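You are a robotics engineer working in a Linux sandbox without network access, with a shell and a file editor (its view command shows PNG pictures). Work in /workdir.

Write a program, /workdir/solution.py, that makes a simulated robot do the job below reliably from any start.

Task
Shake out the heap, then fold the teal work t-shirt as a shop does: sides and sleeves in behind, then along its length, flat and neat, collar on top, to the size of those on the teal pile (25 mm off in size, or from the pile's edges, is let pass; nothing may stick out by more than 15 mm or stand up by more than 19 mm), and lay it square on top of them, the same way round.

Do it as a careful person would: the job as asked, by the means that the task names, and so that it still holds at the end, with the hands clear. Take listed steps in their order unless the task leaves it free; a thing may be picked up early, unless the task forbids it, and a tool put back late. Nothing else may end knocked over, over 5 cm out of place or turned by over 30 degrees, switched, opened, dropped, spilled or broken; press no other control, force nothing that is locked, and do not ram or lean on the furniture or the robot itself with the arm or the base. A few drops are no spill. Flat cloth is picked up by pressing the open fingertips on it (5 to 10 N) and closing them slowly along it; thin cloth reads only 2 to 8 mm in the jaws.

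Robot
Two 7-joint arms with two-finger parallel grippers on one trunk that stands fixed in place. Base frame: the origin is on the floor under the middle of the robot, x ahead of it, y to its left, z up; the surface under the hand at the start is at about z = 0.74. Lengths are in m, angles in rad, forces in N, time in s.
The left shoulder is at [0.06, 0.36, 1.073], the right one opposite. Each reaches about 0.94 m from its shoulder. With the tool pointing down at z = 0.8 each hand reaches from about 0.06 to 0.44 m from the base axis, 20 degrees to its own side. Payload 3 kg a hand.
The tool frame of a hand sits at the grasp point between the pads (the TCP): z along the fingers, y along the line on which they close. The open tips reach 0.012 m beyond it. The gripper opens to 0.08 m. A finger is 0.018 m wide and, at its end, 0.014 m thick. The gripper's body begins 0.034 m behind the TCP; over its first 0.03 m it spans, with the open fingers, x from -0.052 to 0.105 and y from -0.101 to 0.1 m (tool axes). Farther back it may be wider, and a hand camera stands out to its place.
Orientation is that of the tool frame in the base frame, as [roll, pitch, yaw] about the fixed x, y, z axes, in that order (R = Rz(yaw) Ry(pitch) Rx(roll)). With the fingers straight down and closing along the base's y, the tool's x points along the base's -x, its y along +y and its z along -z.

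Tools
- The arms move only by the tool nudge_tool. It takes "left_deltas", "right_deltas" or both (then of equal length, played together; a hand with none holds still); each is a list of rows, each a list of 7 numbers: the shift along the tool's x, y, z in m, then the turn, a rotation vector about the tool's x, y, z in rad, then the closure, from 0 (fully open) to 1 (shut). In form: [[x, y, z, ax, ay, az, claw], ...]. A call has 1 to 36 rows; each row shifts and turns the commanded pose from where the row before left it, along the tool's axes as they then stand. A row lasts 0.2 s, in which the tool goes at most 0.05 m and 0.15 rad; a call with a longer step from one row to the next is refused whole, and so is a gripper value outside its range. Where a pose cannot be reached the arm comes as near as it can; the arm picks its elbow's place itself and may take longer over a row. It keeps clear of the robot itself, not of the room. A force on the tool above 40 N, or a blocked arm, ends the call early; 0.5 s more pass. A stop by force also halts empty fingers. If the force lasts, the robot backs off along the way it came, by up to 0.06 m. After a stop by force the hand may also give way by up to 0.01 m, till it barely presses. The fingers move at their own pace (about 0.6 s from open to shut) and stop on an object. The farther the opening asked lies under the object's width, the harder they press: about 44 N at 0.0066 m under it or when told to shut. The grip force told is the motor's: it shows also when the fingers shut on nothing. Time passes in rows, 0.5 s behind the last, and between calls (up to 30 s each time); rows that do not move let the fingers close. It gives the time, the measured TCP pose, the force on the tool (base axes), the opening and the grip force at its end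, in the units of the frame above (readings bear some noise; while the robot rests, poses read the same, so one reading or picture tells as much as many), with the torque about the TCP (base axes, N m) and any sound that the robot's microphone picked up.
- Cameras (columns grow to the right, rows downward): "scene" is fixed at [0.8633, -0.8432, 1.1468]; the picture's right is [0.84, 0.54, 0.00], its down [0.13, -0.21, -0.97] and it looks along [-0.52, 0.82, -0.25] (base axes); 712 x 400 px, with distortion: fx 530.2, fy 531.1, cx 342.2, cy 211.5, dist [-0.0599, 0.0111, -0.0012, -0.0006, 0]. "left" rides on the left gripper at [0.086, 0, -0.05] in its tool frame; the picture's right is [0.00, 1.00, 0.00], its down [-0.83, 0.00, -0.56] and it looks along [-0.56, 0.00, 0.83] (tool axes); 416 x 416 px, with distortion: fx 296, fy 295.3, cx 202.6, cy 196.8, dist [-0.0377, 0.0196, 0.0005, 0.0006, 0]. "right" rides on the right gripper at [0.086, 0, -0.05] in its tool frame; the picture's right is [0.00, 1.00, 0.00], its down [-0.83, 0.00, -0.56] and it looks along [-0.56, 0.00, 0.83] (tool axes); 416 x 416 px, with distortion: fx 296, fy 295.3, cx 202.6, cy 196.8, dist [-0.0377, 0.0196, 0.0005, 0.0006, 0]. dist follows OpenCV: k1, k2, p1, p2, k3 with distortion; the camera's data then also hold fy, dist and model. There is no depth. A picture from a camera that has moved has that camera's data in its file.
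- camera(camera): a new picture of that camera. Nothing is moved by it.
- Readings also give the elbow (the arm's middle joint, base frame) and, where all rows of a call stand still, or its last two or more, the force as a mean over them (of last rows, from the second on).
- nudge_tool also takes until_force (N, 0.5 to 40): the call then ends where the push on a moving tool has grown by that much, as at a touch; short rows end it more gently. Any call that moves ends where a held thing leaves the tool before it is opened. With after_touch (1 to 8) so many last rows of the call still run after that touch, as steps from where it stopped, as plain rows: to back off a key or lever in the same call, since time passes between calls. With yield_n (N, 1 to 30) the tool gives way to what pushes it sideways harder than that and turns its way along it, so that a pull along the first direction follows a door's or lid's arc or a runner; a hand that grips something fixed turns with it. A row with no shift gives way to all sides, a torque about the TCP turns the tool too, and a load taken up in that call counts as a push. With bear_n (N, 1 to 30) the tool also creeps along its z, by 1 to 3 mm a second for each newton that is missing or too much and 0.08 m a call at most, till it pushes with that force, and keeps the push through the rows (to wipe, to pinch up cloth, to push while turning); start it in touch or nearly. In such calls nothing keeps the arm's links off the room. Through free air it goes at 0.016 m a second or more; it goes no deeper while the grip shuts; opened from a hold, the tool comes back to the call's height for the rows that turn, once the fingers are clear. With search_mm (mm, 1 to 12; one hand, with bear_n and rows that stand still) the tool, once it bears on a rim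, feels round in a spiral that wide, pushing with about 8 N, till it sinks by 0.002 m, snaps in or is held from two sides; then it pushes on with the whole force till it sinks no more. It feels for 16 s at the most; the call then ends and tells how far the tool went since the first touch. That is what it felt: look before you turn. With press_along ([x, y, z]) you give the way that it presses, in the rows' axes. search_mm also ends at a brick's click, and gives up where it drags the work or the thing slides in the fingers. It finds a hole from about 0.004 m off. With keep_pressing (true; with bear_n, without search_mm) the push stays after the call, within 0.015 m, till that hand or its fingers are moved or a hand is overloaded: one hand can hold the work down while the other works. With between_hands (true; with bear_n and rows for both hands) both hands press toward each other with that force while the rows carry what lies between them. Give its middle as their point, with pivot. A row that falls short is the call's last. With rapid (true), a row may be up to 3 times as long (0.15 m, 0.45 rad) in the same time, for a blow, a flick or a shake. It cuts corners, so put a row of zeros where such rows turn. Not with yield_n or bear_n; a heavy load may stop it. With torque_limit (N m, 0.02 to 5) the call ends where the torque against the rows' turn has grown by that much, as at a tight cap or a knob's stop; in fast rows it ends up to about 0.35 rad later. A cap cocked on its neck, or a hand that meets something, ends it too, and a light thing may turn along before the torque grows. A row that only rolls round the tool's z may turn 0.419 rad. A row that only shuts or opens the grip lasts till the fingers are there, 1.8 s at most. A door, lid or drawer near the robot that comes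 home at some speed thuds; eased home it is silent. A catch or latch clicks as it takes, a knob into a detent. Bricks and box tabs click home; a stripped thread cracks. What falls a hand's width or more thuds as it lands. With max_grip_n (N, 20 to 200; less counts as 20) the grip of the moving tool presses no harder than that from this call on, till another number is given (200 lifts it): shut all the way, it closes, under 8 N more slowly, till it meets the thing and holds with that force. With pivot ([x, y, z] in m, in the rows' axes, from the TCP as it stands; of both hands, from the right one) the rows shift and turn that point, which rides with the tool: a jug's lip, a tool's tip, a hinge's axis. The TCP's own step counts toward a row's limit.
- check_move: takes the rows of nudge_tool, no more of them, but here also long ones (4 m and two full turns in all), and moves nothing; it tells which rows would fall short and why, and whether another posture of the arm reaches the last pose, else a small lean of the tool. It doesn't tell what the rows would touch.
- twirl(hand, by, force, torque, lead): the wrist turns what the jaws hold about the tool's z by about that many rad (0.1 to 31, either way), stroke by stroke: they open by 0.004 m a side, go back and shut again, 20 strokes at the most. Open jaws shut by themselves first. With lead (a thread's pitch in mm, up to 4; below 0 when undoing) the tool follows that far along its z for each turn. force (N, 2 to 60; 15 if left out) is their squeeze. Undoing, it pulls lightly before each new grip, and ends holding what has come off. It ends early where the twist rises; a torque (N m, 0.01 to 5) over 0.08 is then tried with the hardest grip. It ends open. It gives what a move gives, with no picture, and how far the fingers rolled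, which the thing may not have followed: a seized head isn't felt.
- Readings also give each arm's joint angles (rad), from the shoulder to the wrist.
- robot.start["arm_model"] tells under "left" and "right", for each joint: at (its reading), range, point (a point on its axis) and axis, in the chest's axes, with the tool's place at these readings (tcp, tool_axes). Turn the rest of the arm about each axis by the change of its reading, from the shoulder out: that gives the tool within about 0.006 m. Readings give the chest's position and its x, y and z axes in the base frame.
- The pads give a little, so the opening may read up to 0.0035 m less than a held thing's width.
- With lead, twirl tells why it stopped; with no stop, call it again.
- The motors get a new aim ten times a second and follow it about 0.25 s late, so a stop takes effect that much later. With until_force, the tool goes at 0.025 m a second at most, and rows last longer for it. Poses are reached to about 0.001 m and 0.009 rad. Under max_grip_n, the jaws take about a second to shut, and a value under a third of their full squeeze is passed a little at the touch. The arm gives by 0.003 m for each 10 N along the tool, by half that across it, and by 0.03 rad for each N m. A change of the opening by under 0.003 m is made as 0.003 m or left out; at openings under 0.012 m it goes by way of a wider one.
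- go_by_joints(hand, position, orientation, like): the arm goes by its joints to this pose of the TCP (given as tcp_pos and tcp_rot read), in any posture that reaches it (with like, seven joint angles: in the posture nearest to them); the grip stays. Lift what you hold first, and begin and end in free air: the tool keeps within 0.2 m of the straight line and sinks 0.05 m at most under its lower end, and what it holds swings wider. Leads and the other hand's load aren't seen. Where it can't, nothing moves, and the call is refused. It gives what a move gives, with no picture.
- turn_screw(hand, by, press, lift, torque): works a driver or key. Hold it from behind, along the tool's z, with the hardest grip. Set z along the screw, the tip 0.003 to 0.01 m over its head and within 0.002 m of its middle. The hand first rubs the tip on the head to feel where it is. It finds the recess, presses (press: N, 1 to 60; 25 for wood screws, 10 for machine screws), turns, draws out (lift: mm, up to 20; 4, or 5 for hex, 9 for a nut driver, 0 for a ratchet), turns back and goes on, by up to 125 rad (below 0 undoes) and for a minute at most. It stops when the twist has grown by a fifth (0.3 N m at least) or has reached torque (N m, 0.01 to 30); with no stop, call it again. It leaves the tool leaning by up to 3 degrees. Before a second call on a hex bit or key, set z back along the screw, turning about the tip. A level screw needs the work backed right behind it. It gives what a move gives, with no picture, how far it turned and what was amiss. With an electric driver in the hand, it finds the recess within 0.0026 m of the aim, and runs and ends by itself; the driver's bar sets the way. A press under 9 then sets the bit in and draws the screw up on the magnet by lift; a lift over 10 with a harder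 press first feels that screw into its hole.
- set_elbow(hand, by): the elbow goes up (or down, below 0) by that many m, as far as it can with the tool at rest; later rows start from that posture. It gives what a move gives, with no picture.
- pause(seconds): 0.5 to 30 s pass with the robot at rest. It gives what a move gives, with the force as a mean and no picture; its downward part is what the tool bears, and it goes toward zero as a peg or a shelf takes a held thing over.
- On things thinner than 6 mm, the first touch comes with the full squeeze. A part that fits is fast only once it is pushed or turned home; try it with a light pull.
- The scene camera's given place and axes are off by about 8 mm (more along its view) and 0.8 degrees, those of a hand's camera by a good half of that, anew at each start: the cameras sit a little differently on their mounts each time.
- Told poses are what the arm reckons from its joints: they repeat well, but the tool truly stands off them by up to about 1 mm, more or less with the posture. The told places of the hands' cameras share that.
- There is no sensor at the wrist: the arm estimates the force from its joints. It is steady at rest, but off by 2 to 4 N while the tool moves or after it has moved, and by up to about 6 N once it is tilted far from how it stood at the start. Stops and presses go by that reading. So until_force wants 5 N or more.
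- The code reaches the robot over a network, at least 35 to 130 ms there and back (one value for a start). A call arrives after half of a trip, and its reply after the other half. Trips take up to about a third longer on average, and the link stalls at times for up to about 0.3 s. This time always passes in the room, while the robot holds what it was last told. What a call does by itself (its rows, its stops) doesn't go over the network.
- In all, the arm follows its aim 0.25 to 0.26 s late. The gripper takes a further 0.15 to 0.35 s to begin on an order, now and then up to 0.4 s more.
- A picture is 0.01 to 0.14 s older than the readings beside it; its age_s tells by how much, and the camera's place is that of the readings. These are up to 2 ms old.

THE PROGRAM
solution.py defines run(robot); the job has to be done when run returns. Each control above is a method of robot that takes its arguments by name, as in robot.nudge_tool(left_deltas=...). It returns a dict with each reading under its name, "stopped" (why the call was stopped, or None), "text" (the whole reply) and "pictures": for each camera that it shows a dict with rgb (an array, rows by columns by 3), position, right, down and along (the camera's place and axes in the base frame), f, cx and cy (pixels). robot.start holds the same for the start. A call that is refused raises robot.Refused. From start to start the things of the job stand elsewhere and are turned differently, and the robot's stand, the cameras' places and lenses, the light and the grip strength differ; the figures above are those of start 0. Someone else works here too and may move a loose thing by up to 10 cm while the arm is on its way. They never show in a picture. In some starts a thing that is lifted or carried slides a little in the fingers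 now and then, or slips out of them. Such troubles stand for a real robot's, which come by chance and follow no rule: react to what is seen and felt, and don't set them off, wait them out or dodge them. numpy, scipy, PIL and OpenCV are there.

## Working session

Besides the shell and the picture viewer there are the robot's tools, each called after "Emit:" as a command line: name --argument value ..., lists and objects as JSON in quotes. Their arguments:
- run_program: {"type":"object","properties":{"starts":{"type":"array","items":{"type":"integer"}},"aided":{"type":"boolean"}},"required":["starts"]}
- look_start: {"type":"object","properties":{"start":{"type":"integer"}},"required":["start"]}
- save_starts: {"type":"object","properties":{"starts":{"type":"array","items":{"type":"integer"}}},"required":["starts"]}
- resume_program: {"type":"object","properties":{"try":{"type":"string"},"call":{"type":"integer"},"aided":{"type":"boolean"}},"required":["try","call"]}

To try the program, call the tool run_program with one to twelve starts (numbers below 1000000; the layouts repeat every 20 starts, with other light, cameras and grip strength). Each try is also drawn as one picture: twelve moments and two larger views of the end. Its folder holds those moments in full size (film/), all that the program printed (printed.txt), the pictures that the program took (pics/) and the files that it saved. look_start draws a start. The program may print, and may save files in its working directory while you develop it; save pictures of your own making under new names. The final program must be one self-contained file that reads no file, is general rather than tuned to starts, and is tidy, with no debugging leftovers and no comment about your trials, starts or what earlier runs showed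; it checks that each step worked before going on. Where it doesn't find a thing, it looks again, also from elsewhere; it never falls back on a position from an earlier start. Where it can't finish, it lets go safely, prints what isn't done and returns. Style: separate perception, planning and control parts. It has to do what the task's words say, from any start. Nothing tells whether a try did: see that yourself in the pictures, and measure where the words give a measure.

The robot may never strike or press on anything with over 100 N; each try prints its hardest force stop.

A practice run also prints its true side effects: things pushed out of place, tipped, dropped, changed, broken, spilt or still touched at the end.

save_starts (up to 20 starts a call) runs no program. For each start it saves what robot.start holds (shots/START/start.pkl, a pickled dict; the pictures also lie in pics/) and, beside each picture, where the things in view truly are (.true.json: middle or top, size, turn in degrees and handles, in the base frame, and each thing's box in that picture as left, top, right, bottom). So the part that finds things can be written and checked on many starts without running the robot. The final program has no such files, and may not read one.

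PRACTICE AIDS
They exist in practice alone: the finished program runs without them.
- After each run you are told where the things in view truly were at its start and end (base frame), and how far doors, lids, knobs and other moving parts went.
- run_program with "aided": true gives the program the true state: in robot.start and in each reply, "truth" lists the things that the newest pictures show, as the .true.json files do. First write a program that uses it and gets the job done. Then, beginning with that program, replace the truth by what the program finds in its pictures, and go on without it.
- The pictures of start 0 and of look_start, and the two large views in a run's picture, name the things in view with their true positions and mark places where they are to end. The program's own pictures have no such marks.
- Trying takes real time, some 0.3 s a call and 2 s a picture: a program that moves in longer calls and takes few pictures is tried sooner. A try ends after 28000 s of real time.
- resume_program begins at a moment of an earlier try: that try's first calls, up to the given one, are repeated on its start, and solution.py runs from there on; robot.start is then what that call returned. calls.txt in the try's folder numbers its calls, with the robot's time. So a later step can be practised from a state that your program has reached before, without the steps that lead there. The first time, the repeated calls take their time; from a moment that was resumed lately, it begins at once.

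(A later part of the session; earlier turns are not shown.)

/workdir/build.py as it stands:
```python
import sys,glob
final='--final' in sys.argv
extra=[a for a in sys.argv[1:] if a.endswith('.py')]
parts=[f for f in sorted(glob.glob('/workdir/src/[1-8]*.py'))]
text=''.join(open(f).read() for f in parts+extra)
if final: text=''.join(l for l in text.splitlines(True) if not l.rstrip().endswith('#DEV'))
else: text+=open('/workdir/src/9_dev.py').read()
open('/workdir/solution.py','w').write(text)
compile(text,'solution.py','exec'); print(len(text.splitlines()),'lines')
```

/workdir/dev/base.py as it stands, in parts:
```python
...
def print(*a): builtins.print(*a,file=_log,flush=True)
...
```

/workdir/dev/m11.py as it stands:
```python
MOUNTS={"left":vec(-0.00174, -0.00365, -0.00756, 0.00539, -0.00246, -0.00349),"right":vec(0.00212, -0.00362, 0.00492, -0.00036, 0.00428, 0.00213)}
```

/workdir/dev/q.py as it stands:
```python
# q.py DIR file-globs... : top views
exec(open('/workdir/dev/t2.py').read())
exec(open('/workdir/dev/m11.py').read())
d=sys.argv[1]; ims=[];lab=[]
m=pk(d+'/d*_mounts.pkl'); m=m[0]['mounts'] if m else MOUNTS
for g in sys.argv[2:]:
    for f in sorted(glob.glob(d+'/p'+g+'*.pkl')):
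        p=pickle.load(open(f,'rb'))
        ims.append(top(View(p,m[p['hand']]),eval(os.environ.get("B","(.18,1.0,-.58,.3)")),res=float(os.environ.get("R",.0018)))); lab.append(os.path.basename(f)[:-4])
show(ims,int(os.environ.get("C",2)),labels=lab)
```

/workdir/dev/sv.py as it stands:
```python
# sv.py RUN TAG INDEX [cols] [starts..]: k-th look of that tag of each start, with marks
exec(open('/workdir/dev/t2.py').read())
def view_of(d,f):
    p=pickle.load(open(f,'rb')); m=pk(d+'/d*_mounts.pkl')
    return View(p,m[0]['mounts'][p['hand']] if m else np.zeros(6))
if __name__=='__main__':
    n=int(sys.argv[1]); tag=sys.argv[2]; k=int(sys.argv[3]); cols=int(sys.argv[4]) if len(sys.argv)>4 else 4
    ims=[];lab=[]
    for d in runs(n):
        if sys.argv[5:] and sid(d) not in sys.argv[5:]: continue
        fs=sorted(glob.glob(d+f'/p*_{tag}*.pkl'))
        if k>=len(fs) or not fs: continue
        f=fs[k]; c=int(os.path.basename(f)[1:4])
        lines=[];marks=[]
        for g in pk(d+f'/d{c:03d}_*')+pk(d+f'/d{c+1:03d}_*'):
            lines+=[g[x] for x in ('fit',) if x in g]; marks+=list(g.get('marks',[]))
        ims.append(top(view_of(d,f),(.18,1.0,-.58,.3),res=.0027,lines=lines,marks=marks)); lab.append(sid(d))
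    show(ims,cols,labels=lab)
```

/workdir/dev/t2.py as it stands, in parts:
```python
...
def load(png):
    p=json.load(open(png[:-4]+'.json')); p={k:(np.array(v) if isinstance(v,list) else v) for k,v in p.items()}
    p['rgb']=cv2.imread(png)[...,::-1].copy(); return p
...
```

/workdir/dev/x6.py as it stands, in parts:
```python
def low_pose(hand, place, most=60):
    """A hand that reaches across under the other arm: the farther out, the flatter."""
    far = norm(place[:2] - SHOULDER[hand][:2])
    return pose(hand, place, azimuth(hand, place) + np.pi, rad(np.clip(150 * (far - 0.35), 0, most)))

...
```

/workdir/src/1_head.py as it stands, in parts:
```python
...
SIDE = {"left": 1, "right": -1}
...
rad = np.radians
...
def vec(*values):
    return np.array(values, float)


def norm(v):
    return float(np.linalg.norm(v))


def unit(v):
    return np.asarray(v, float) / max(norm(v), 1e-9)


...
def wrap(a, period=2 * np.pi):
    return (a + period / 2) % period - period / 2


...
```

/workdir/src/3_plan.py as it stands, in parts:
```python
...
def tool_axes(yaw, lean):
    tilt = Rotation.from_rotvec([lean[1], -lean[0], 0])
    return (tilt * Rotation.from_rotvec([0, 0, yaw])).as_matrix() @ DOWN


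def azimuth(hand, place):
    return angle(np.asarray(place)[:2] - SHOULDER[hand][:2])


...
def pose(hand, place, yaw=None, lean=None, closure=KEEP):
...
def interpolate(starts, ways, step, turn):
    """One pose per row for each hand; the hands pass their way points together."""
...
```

Emit:
resume_program --try "012_start11" --call 55 --aided true

```text
start 11: the program ran to its end; ended at 156 s after 11 calls; force stops 0; side effects: work tee is still touched; picture: runs/019_start11/film.png
truly, at the start (base frame, m): teal work t-shirt middle [0.519, -0.235, 0.781], its own corners (two of the hem, then the upper outer ends) [[0.424, -0.248, 0.749], [0.527, -0.213, 0.741], [0.433, -0.342, 0.748], [0.444, -0.171, 0.741]], the middle of its top edge [0.625, -0.269, 0.744], 12% lying open; folded teal t-shirt middle [0.489, -0.74, 0.778], turned -83.0 degrees; folded teal t-shirt middle [0.494, -0.74, 0.758], turned -86.0 degrees; laundry board middle [0.49, -0.745, 0.744], turned -84.0 degrees
truly, at the end (base frame, m): teal work t-shirt middle [0.517, -0.106, 0.752], its own corners (two of the hem, then the upper outer ends) [[0.835, 0.181, 0.742], [0.892, -0.212, 0.78], [0.406, -0.347, 0.75], [0.294, 0.184, 0.759]], the middle of its top edge [0.243, -0.179, 0.716], 85% lying open; folded teal t-shirt middle [0.489, -0.74, 0.778], turned -83.0 degrees; folded teal t-shirt middle [0.494, -0.74, 0.758], turned -86.0 degrees; laundry board middle [0.49, -0.745, 0.744], turned -84.0 degrees; dark timber middle [1.307, -0.343, 0.785], turned -88.0 degrees
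Not done: the left hand did not get to its place
```

```bash
cd /workdir; cut -c1-170 runs/019_start11/log.txt | grep -v "camera right"; B="(.2,.98,-.42,.22)" R=.0017 C=3 python3 dev/q.py runs/019_start11 '0[1-9]*survey_left'
```

```text
#1 survey<run t=125.9 real=1  
    l p=[0.471 0.011 1.35 ] F=[-0.5, -1.0, 0.2] w=0.079 q=[0.8, 0.2, -0.2, 1.2, 0.3, 2.0, 0.7] 
    r p=[ 0.469 -0.422  1.347] F=[0.6, -1.5, 0.7] w=0.08 q=[0.0, -0.2, -0.1, 1.5, -0.1, 2.1, -0.1]
#2 camera left {'own_corners': [[0.829, 0.192, 0.74], [0.92, -0.254, 0.742], [0.349, -0.371, 0.741], [0.29, 0.184, 0.758]], 'neck': [0.245, -0.176, 0.711], 'top_z': 0.764
  * shirt [ 0.485 -0.737] 0.111 0.314
  * grips {left: [-0.499, 0.251], right: [-0.028, 0.208]}
#4 pinch<side_fold t=133.6 real=15  
    l p=[ 0.436 -0.381  0.763] F=[-0.4, 1.1, 2.4] w=0.0501 q=[1.0, 1.2, 0.1, 1.2, -0.3, 0.3, -3.0]
#5 pinch<side_fold t=134.6 real=25  
    l p=[ 0.437 -0.382  0.761] F=[0.8, 1.1, 1.9] w=0.0501 q=[1.0, 1.2, 0.1, 1.2, -0.3, 0.3, -3.0]
#6 pinch<side_fold t=138.8 real=68  
    l p=[ 0.439 -0.384  0.759] F=[1.4, 2.2, 6.8] w=0.0053 q=[1.0, 1.2, 0.1, 1.1, -0.3, 0.3, -3.0]
#7 side_fold<run t=145.3 real=145  
    l p=[ 0.434 -0.371  0.791] F=[2.3, 1.4, 2.0] w=0.0053 q=[1.2, 1.2, -0.2, 1.4, -0.2, -0.5, -2.8] 
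    r p=[ 0.786 -0.239  1.2  ] F=[1.0, -2.5, 2.3] w=0.08 q=[0.1, 0.5, 0.1, 1.2, -0.1, 1.3, -3.2]
#8 pinch<side_fold t=148.2 real=179  
    r p=[ 0.888 -0.24   0.762] F=[2.0, -1.7, 1.1] w=0.0499 q=[0.1, 1.3, 0.1, 0.9, -0.1, 0.6, -3.1]
#9 pinch<side_fold t=149.2 real=190  
    r p=[ 0.89  -0.239  0.758] F=[0.9, -2.4, 3.5] w=0.0499 q=[0.1, 1.3, 0.1, 0.9, -0.1, 0.6, -3.1]
#10 pinch<side_fold t=154.8 real=248  
    r p=[ 0.892 -0.238  0.758] F=[0.1, 0.5, 7.6] w=0.0067 q=[0.1, 1.3, 0.1, 0.9, -0.1, 0.6, -3.1]
#11 side_fold<run t=156.4 real=267  
    l p=[ 0.427 -0.334  0.834] F=[1.2, 1.1, 2.5] w=0.0053 q=[1.1, 1.0, -0.0, 1.6, -0.0, -0.6, -3.1] 
    r p=[ 0.879 -0.206  0.806] F=[0.8, -2.5, -2.0] w=0.0066 q=[0.2, 1.2, 0.1, 1.0, -0.1, 0.7, -3.1]
  * SHORT left 0.162 [ 0.394 -0.185  0.78  -4.162  0.396 -0.645  1.   ]Traceback (most recent call last):
  File "/workdir/dev/q.py", line 10, in <module>
    show(ims,int(os.environ.get("C",2)),labels=lab)
    ~~~~^^^^^^^^^^^^^^^^^^^^^^^^^^^^^^^^^^^^^^^^^^^
  File "<string>", line 10, in show
ValueError: max() iterable argument is empty
```

View /workdir/dev/v.png

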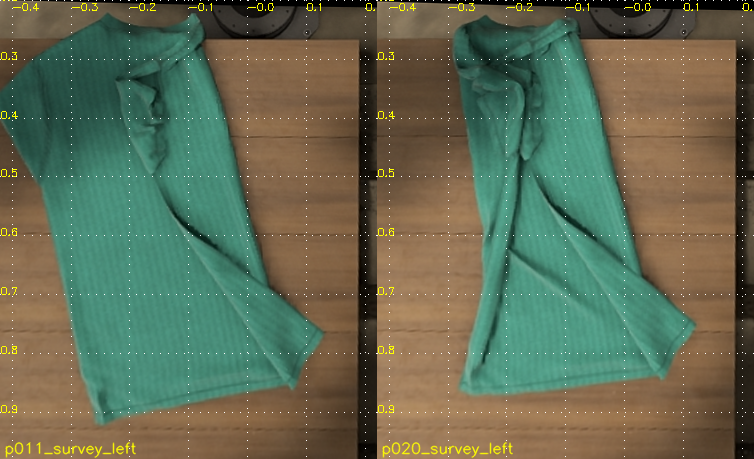

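```bash
cd /workdir; tail -n 3 runs/019_start11/calls.txt | cut -c1-900; cat runs/019_start11/printed.txt; python3 - <<'EOF'
import pickle,glob
s=pickle.load(open(sorted(glob.glob('shots/*/start.pkl'))[0],'rb'))
for h in ('left','right'):
    m=s['arm_model'][h]; print(h, m if not isinstance(m,dict) else '')
    if isinstance(m,dict):
        for k,v in m.items(): print(' ',k,v)
print([k for k in s.keys()])
EOF
ls runs/019_start11/film; cat dev/base.py | head -5; ls dev
```

```text
64 149.2 s nudge_tool
65 154.8 s nudge_tool
66 156.4 s nudge_tool
Not done: the left hand did not get to its place
left 
  at [0.48381, 0.32899, 0.09407, 1.60937, -0.03246, 1.20463, 0.58451]
  range [[-2.86234, 2.86234], [-1.72788, 1.72788], [-2.86234, 2.86234], [0.10472, 3.03687], [-2.86234, 2.86234], [-0.57596, 3.12414], [-3.64774, 2.07694]]
  point [[0.06, 0.36, 0.0], [0.06, 0.36, 0.0], [0.1504, 0.3125, 0.299], [0.2156, 0.2695, 0.2725], [0.5407, 0.0576, 0.2121], [0.5407, 0.0576, 0.2121], [0.6141, 0.009, 0.1051]]
  axis [[0.0, 0.0, -1.0], [0.4651, 0.8853, 0.0], [-0.286, 0.1503, -0.9464], [0.5418, 0.8399, -0.0304], [-0.7787, 0.5153, 0.3579], [0.5518, 0.834, -0.0001], [0.0, 0.0001, 1.0]]
  slides [False, False, False, False, False, False, False]
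  tcp [0.6141, 0.009, 0.0051]
  tool_axes [[-1.0, 0.0, 0.0], [0.0, 1.0, -0.0001], [0.0, -0.0001, -1.0]]
right 
  at [-0.28431, -0.43598, -0.01763, 2.49914, -0.0082, 1.07896, -0.29601]
  range [[-2.86234, 2.86234], [-1.72788, 1.72788], [-2.86234, 2.86234], [0.10472, 3.03687], [-2.86234, 2.86234], [-0.57596, 3.12414], [-3.64774, 2.07694]]
  point [[0.06, -0.36, 0.0], [0.06, -0.36, 0.0], [-0.0681, -0.3226, 0.2864], [0.0033, -0.3449, 0.3213], [0.364, -0.4558, 0.2124], [0.364, -0.4558, 0.2124], [0.4481, -0.4815, 0.1054]]
  axis [[0.0, 0.0, 1.0], [0.2805, 0.9599, 0.0], [-0.4053, 0.1184, 0.9065], [0.2958, 0.9552, 0.0075], [0.8428, -0.2573, -0.4728], [0.2921, 0.9564, 0.0002], [-0.0005, 0.0003, -1.0]]
  slides [False, False, False, False, False, False, False]
  tcp [0.4481, -0.4814, 0.0054]
  tool_axes [[-1.0, 0.0003, 0.0005], [0.0003, 1.0, 0.0003], [-0.0005, 0.0003, -1.0]]
['stopped', 'text', 'clock', 'left_tcp_pos', 'left_tcp_rot', 'left_contact_force', 'left_wrist_torque', 'left_gripper_width', 'left_grip_force', 'left_joint angles', 'left_elbow', 'right_tcp_pos', 'right_tcp_rot', 'right_contact_force', 'right_wrist_torque', 'right_gripper_width', 'right_grip_force', 'right_joint angles', 'right_elbow', 'chest position', 'chest axes', 'pictures', 'arm_model']
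00_125s.png
01_125s.png
02_134s.png
03_134s.png
04_134s.png
05_145s.png
06_145s.png
07_155s.png
08_155s.png
09_155s.png
10_156s.png
11_156s.png
import time, pickle, builtins
import numpy as np, cv2
from scipy.optimize import least_squares
from scipy.spatial.transform import Rotation as Rot

base.py
cam.py
e1.py
e2.py
e3.py
e4.py
lg.sh
m0.png
m1.png
m11.py
mont.py
pics.py
q.py
sc.py
sv.py
t2.py
tools.py
v.png
v1.png
x1.py
x2.py
x3.py
x4.py
x5.py
x6.py
```

View /workdir/runs/019_start11/film.png

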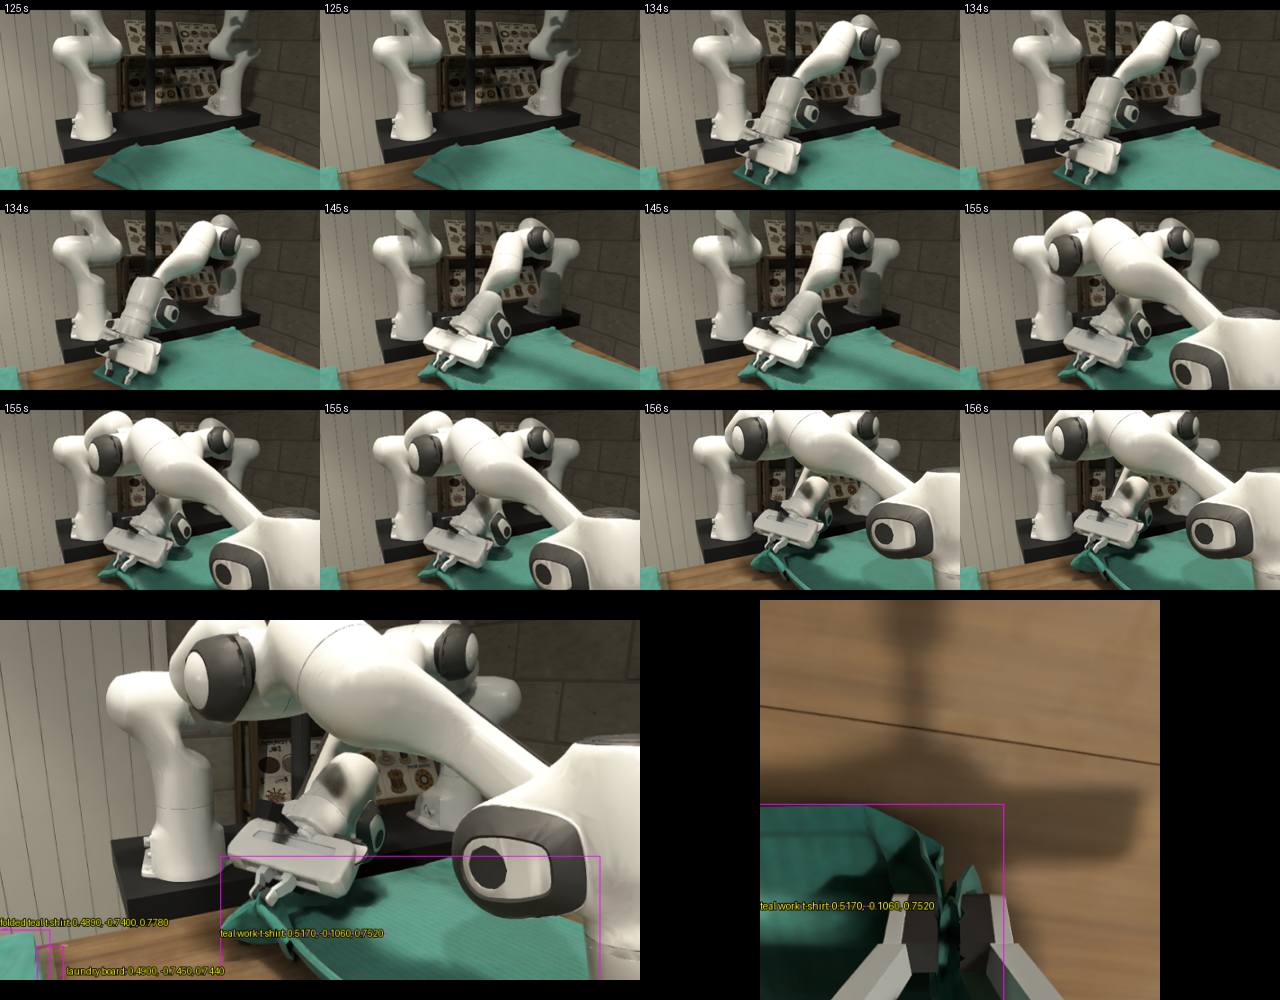

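```bash
cd /workdir; cat > dev/ik.py <<'EOF'
exec(open('/workdir/dev/t2.py').read())
_S=pickle.load(open(sorted(glob.glob('/workdir/shots/*/start.pkl'))[0],'rb')); AM=_S['arm_model']; CH=vec(0,0,1.073)
def fk(hand,q,pts=False):
    m=AM[hand]; R=np.eye(3); t=np.zeros(3); P=[];A=[]
    for k in range(7):
        p=R@np.array(m['point'][k])+t; a=R@unit(m['axis'][k]); P.append(p+CH); A.append(a)
        r=Rotation.from_rotvec(a*(q[k]-m['at'][k])).as_matrix(); R=r@R; t=r@(t-p)+p
    return R@np.array(m['tcp'])+t+CH, R@np.array(m['tool_axes']).T, np.array(P), np.array(A)
def ik(hand,p,q):
    q=np.array(q,float); lo,hi=np.array(AM[hand]['range']).T; G=tool_axes(p[3],p[4:6])
    for it in range(60):
        x,R,P,A=fk(hand,q); e=np.r_[p[:3]-x,0.3*Rotation.from_matrix(G@R.T).as_rotvec()]
        if norm(e)<2e-4: break
        J=np.c_[np.cross(A,x-P),0.3*A].T; free=np.ones(7)
        for _ in range(2):
            Jf=J*free; dq=Jf.T@np.linalg.solve(Jf@Jf.T+1e-4*np.eye(6),e); free=free*((q+dq>lo)&(q+dq<hi))
        q=np.clip(q+dq*min(1,0.3/max(norm(dq),1e-9)),lo,hi)
    return q,norm(e)
def follow(hand,way,q=None,show=True):
    q=np.array(AM[hand]['at']) if q is None else q; x,R,_,_=fk(hand,q)
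    lean=unit(R[:2,2])*np.arccos(np.clip(-R[2,2],-1,1)); lv=tool_axes(0,lean); yaw=np.arctan2(-R[:,0]@lv[:,1],R[:,0]@lv[:,0]); g=azimuth(hand,x)+SIDE[hand]*q[6]
    now=vec(*x,g+wrap(yaw-g),*lean,0); out=[]
    for w in way:
        worst=0
        for p in interpolate({hand:now},{hand:[w]},.05,.15)[hand]: q,e=ik(hand,p,q); worst=max(worst,e)
        now=np.nan_to_num(w); out.append((q,worst))
        if show: print(hand,w[:3],'yaw %4.0f lean %3.0f'%(np.degrees(w[3]),np.degrees(norm(w[4:6]))),np.round(q,2),'err %.3f'%worst)
    return out
if __name__=='__main__':
    for D in (.86,.8,.75,.7,.65,.6,.5,.4,.3):
        print(D,[ (l,round(float(follow('right',[pose('right',vec(.06+D,-.36,z),0,rad(l))],show=False)[0][0][5]),2)) for z in (.79,.86) for l in (0,30,45,60)])
EOF
python3 dev/ik.py
```

```text
0.86 [(0, 1.2), (30, 0.39), (45, -0.02), (60, -0.35), (0, 1.22), (30, 0.44), (45, 0.02), (60, -0.33)]
0.8 [(0, 1.16), (30, 0.17), (45, -0.22), (60, -0.56), (0, 1.22), (30, 0.24), (45, -0.15), (60, -0.53)]
0.75 [(0, 0.9), (30, 0.03), (45, -0.35), (60, -0.55), (0, 0.99), (30, 0.12), (45, -0.27), (60, -0.55)]
0.7 [(0, 0.75), (30, -0.08), (45, -0.48), (60, -0.57), (0, 0.85), (30, 0.02), (45, -0.39), (60, -0.51)]
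0.65 [(0, 0.63), (30, -0.19), (45, -0.49), (60, 0.68), (0, 0.75), (30, -0.07), (45, -0.5), (60, 0.56)]
0.6 [(0, 0.53), (30, -0.29), (45, -0.55), (60, 0.78), (0, 0.66), (30, -0.16), (45, -0.43), (60, 0.69)]
0.5 [(0, 0.35), (30, -0.52), (45, 0.51), (60, -0.34), (0, 0.51), (30, -0.34), (45, -0.51), (60, -0.57)]
0.4 [(0, 0.19), (30, -0.5), (45, -0.51), (60, -0.39), (0, 0.4), (30, -0.49), (45, -0.57), (60, -0.2)]
0.3 [(0, 0.03), (30, 0.49), (45, 0.72), (60, 1.09), (0, 0.36), (30, 0.36), (45, 0.44), (60, 0.73)]
```

```bash
cd /workdir; sed -i 's/def low_pose(hand, place, most=60)/def low_pose(hand, place, most=50)/; s/150 \* (far - 0.35)/110 * (far - 0.35)/' dev/x6.py; python3 build.py dev/m11.py dev/x4.py dev/x6.py; rm -f dev/v.png
```

```text
910 lines
```

Emit:
resume_program --try "012_start11" --call 55 --aided true

```text
start 11: the program ran to its end; ended at 220 s after 32 calls; force stops 0; side effects: none; picture: runs/020_start11/film.png
truly, at the start (base frame, m): teal work t-shirt middle [0.519, -0.235, 0.781], its own corners (two of the hem, then the upper outer ends) [[0.424, -0.248, 0.749], [0.527, -0.213, 0.741], [0.433, -0.342, 0.748], [0.444, -0.171, 0.741]], the middle of its top edge [0.625, -0.269, 0.744], 12% lying open; folded teal t-shirt middle [0.489, -0.74, 0.778], turned -83.0 degrees; folded teal t-shirt middle [0.494, -0.74, 0.758], turned -86.0 degrees; laundry board middle [0.49, -0.745, 0.744], turned -84.0 degrees
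truly, at the end (base frame, m): teal work t-shirt middle [0.517, -0.107, 0.749], its own corners (two of the hem, then the upper outer ends) [[0.838, 0.075, 0.755], [0.871, -0.092, 0.752], [0.364, -0.233, 0.759], [0.386, -0.128, 0.767]], the middle of its top edge [0.247, -0.174, 0.707], 46% lying open
```

```bash
cd /workdir; cut -c1-170 runs/020_start11/log.txt | grep -v "camera right" | tail -n +7 | grep -v "^    [lr]"; B="(.2,.98,-.42,.22)" R=.0017 C=3 python3 dev/q.py runs/020_start11 '0[1-9]*survey_left'
```

```text
#4 pinch<side_fold t=133.6 real=17  
#5 pinch<side_fold t=134.6 real=26  
#6 pinch<side_fold t=138.8 real=71  
#7 side_fold<run t=145.1 real=142  
#8 pinch<side_fold t=147.9 real=174  
#9 pinch<side_fold t=148.9 real=183  
#10 pinch<side_fold t=151.5 real=210  
#11 side_fold<run t=153.9 real=240  
#12 release<side_fold t=159.4 real=298  
#13 release<side_fold t=161.0 real=310  
#14 side_fold<run t=166.2 real=324  
#15 survey<run t=173.0 real=336  
#16 camera left {'own_corners': [[0.836, 0.18, 0.742], [0.874, -0.125, 0.752], [0.367, -0.224, 0.766], [0.295, 0.184, 0.759]], 'neck': [0.249, -0.176, 0.709], 'top_z': 0.
  * shirt [ 0.485 -0.738] 0.111 0.236
  * edges [[0.314, 0.338, 0.316, 0.291, 0.235, 0.233, 0.230, 0.227, 0.225, 0.223, 0.219], [0.113, 0.114, 0.118, 0.125, 0.127, 0.130, 0.132, 0.135, 0.136, 0.139, 0.140]]
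  * grips {right: [-0.493, 0.304], left: [-0.028, 0.195]}
#18 pinch<side_fold t=181.2 real=352  
#19 pinch<side_fold t=182.2 real=361  
#20 pinch<side_fold t=187.8 real=412  
#21 side_fold<run t=192.9 real=458  
#22 pinch<side_fold t=195.9 real=487  
#23 pinch<side_fold t=196.9 real=498  
#24 pinch<side_fold t=202.4 real=563  
#25 side_fold<run t=206.1 real=601  
#26 release<side_fold t=207.2 real=618  
#27 release<side_fold t=208.8 real=636  
#28 side_fold<run t=213.2 real=645  
#29 survey<run t=219.2 real=653  
#30 camera left {'own_corners': [[0.838, 0.075, 0.755], [0.871, -0.092, 0.752], [0.364, -0.233, 0.759], [0.386, -0.128, 0.767]], 'neck': [0.247, -0.174, 0.707], 'top_z': 
  * shirt [ 0.485 -0.738] 0.111 0.153
  * edges [[0.120, 0.121, 0.120, 0.123, 0.125, 0.127, 0.129, 0.130, 0.131, 0.134, 0.138], [0.118, 0.114, 0.116, 0.118, 0.119, 0.118, 0.116, 0.115, 0.113, 0.112, 0.111]]
#32 camera scene {'own_corners': [[0.838, 0.075, 0.755], [0.871, -0.092, 0.752], [0.364, -0.233, 0.759], [0.386, -0.128, 0.767]], 'neck': [0.247, -0.174, 0.707], 'top_z':
```

View /workdir/dev/v.png

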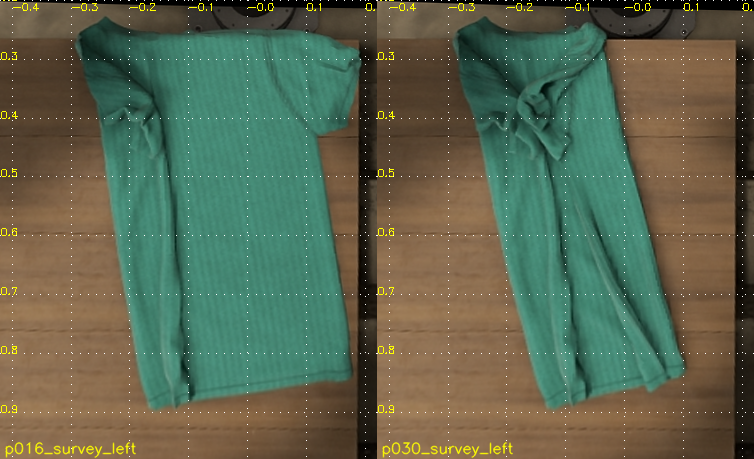

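```bash
cd /workdir; cat dev/e4.py | cut -c1-220; for s in 0 1 2 3 4 5 6 7 8 11 14 18; do echo "== $s: $(grep -h '\* length\|\* share\|\* apart' runs/012_start$s/log.txt | sed 's/  \* //' | tr '\n' ';') $(cat runs/012_start$s/printed.txt | head -1)"; done; python3 dev/sv.py 12 diagonal 2 4
```

```text
def push(b,c,u,dist,lean):
    lean=rad(lean)*u; yaw=angle(u)+np.pi
    def at(s,z): return pose('right',A(*(c+u*s),z),yaw,lean,0)
    z=TABLE+.0165
    print(span('right',at(-.195,z)[:3],lean))
    b.go('to',right=[at(-.195,.9),at(-.195,.83)],slack=.008)
    b.go('down',right=at(-.195,z),slack=.008)
    b.shot('right')
    for k in range(2):
        b.go('push',step=.012,right=at(-.17+dist*(k+1)/2,z),slack=.01)
        b.shot('right'); print([t for t in b.last['truth'] if 'work' not in t['name']])
    b.go('off',right=[at(-.2+dist,z),at(-.2+dist,.9)])
    b.shot('right'); print([t for t in b.last['truth'] if 'work' not in t['name']])
def topdrag(b,c,u,dist):
    w=pose('right',A(*c,.81),0,0,0)
    b.go('to',right=[shifted(w,dz=.1),w],slack=.008)
    b.note(b.r.nudge_tool(right_deltas=[[0,0,0,0,0,0,0]]*4,bear_n=15),'press')
    w=b.here('right')
    b.go('drag',right=shifted(w,*(u*dist)),step=.012,opts=dict(bear_n=15))
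    b.go('off',right=shifted(b.here('right'),dz=.15))
    b.shot('right'); print([t for t in b.last['truth'] if 'work' not in t['name']])
def pile(b):
    b.go('look',right=camera_pose('right',A(.36,-.7,1.35),A(.52,-.7,TABLE),yaw=0),left=pose('left',A(.4,.3,1.1)))
    pic=b.shot('right','pile')
    m=teal(ortho(pic,.785)); m[:,int((1.1-.41)/.002):]=0
    n,lab,st,_=cv2.connectedComponentsWithStats(m.astype(np.uint8)); k=1+np.argmax(st[1:,4])
    r,c=np.nonzero(lab==k); P=np.c_[.15+r*.002,-1.1+c*.002]
    c,sz,a=cv2.minAreaRect(P.astype(np.float32)); a=(a+45)%90-45; print('pile',c,sz,a)
    return A(*c)+heading(rad(a))*.01,rad(a)
def calib(b):
    for k,(e,t,yaw) in enumerate([((.36,.22,1.4),(.55,.12),0),((.5,.3,1.25),(.52,.1),-70),((.62,.2,1.2),(.5,.2),-160),((.35,.16,1.15),(.5,.2),40)]):
        b.go('cal',**{h:camera_pose(h,A(e[0],-.1+SIDE[h]*e[1],e[2]),A(t[0],-.1+SIDE[h]*t[1],TABLE),yaw=rad(yaw)*SIDE[h]) for h in HANDS})
        for h in HANDS: b.shot(h,'cal')
def run(robot):
    b=Bot(robot)
    try:
        calib(b)
        print(robot.check_move(right_deltas=[[-.6,0,0,0,0,0,0]]))
        c,a=pile(b)
        if b.rng.random()<.6: push(b,c,heading(a+np.pi/2),.08,8)
        else: topdrag(b,c,heading(a+np.pi/2),.08)
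        c,a=pile(b)
        push(b,c,heading(a-np.pi/2),.08,28)
        c,a=pile(b)
    except Trouble as e: print('TROUBLE',e); builtins.print(e)
== 0: length right 0.686;length left 0.726;share {left: 0.000, right: 0.466};apart 0.553;apart 0.416; 
== 1: length right 0.694;share {left: 0.174, right: 0.124}; Not done: the right hand holds no cloth
== 2: length right 0.670;length left 0.726;share {left: 0.060, right: 0.311};apart 0.649;apart 0.433; 
== 3: length right 0.686;length left 0.690;share {left: 0.152, right: 0.153};apart 0.694;apart 0.422; 
== 4: length right 0.670;length left 0.642;length right 0.754;share {left: 0.019, right: 0.000};apart 0.584;apart 0.671; Not done: the left hand did not get to its place
== 5: length right 0.690;share {left: 0.115, right: 0.287};apart 0.633;apart 0.419; 
== 6: length right 0.702;share {left: 0.089, right: 0.258};apart 0.679;apart 0.426; 
== 7: length right 0.706;share {left: 0.050, right: 0.267};apart 0.661;apart 0.428; 
== 8: length right 0.682;length left 0.694;share {left: 0.080, right: 0.044};apart 0.696;apart 0.302; 
== 11: length right 0.762;share {left: 0.032, right: 0.221};apart 0.677;apart 0.419; 
== 14: length right 0.682;length left 0.706;share {left: 0.171, right: 0.228};apart 0.686;apart 0.415; 
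== 18: length right 0.698;share {left: 0.352, right: 0.202};apart 0.590;apart 0.506; 
```

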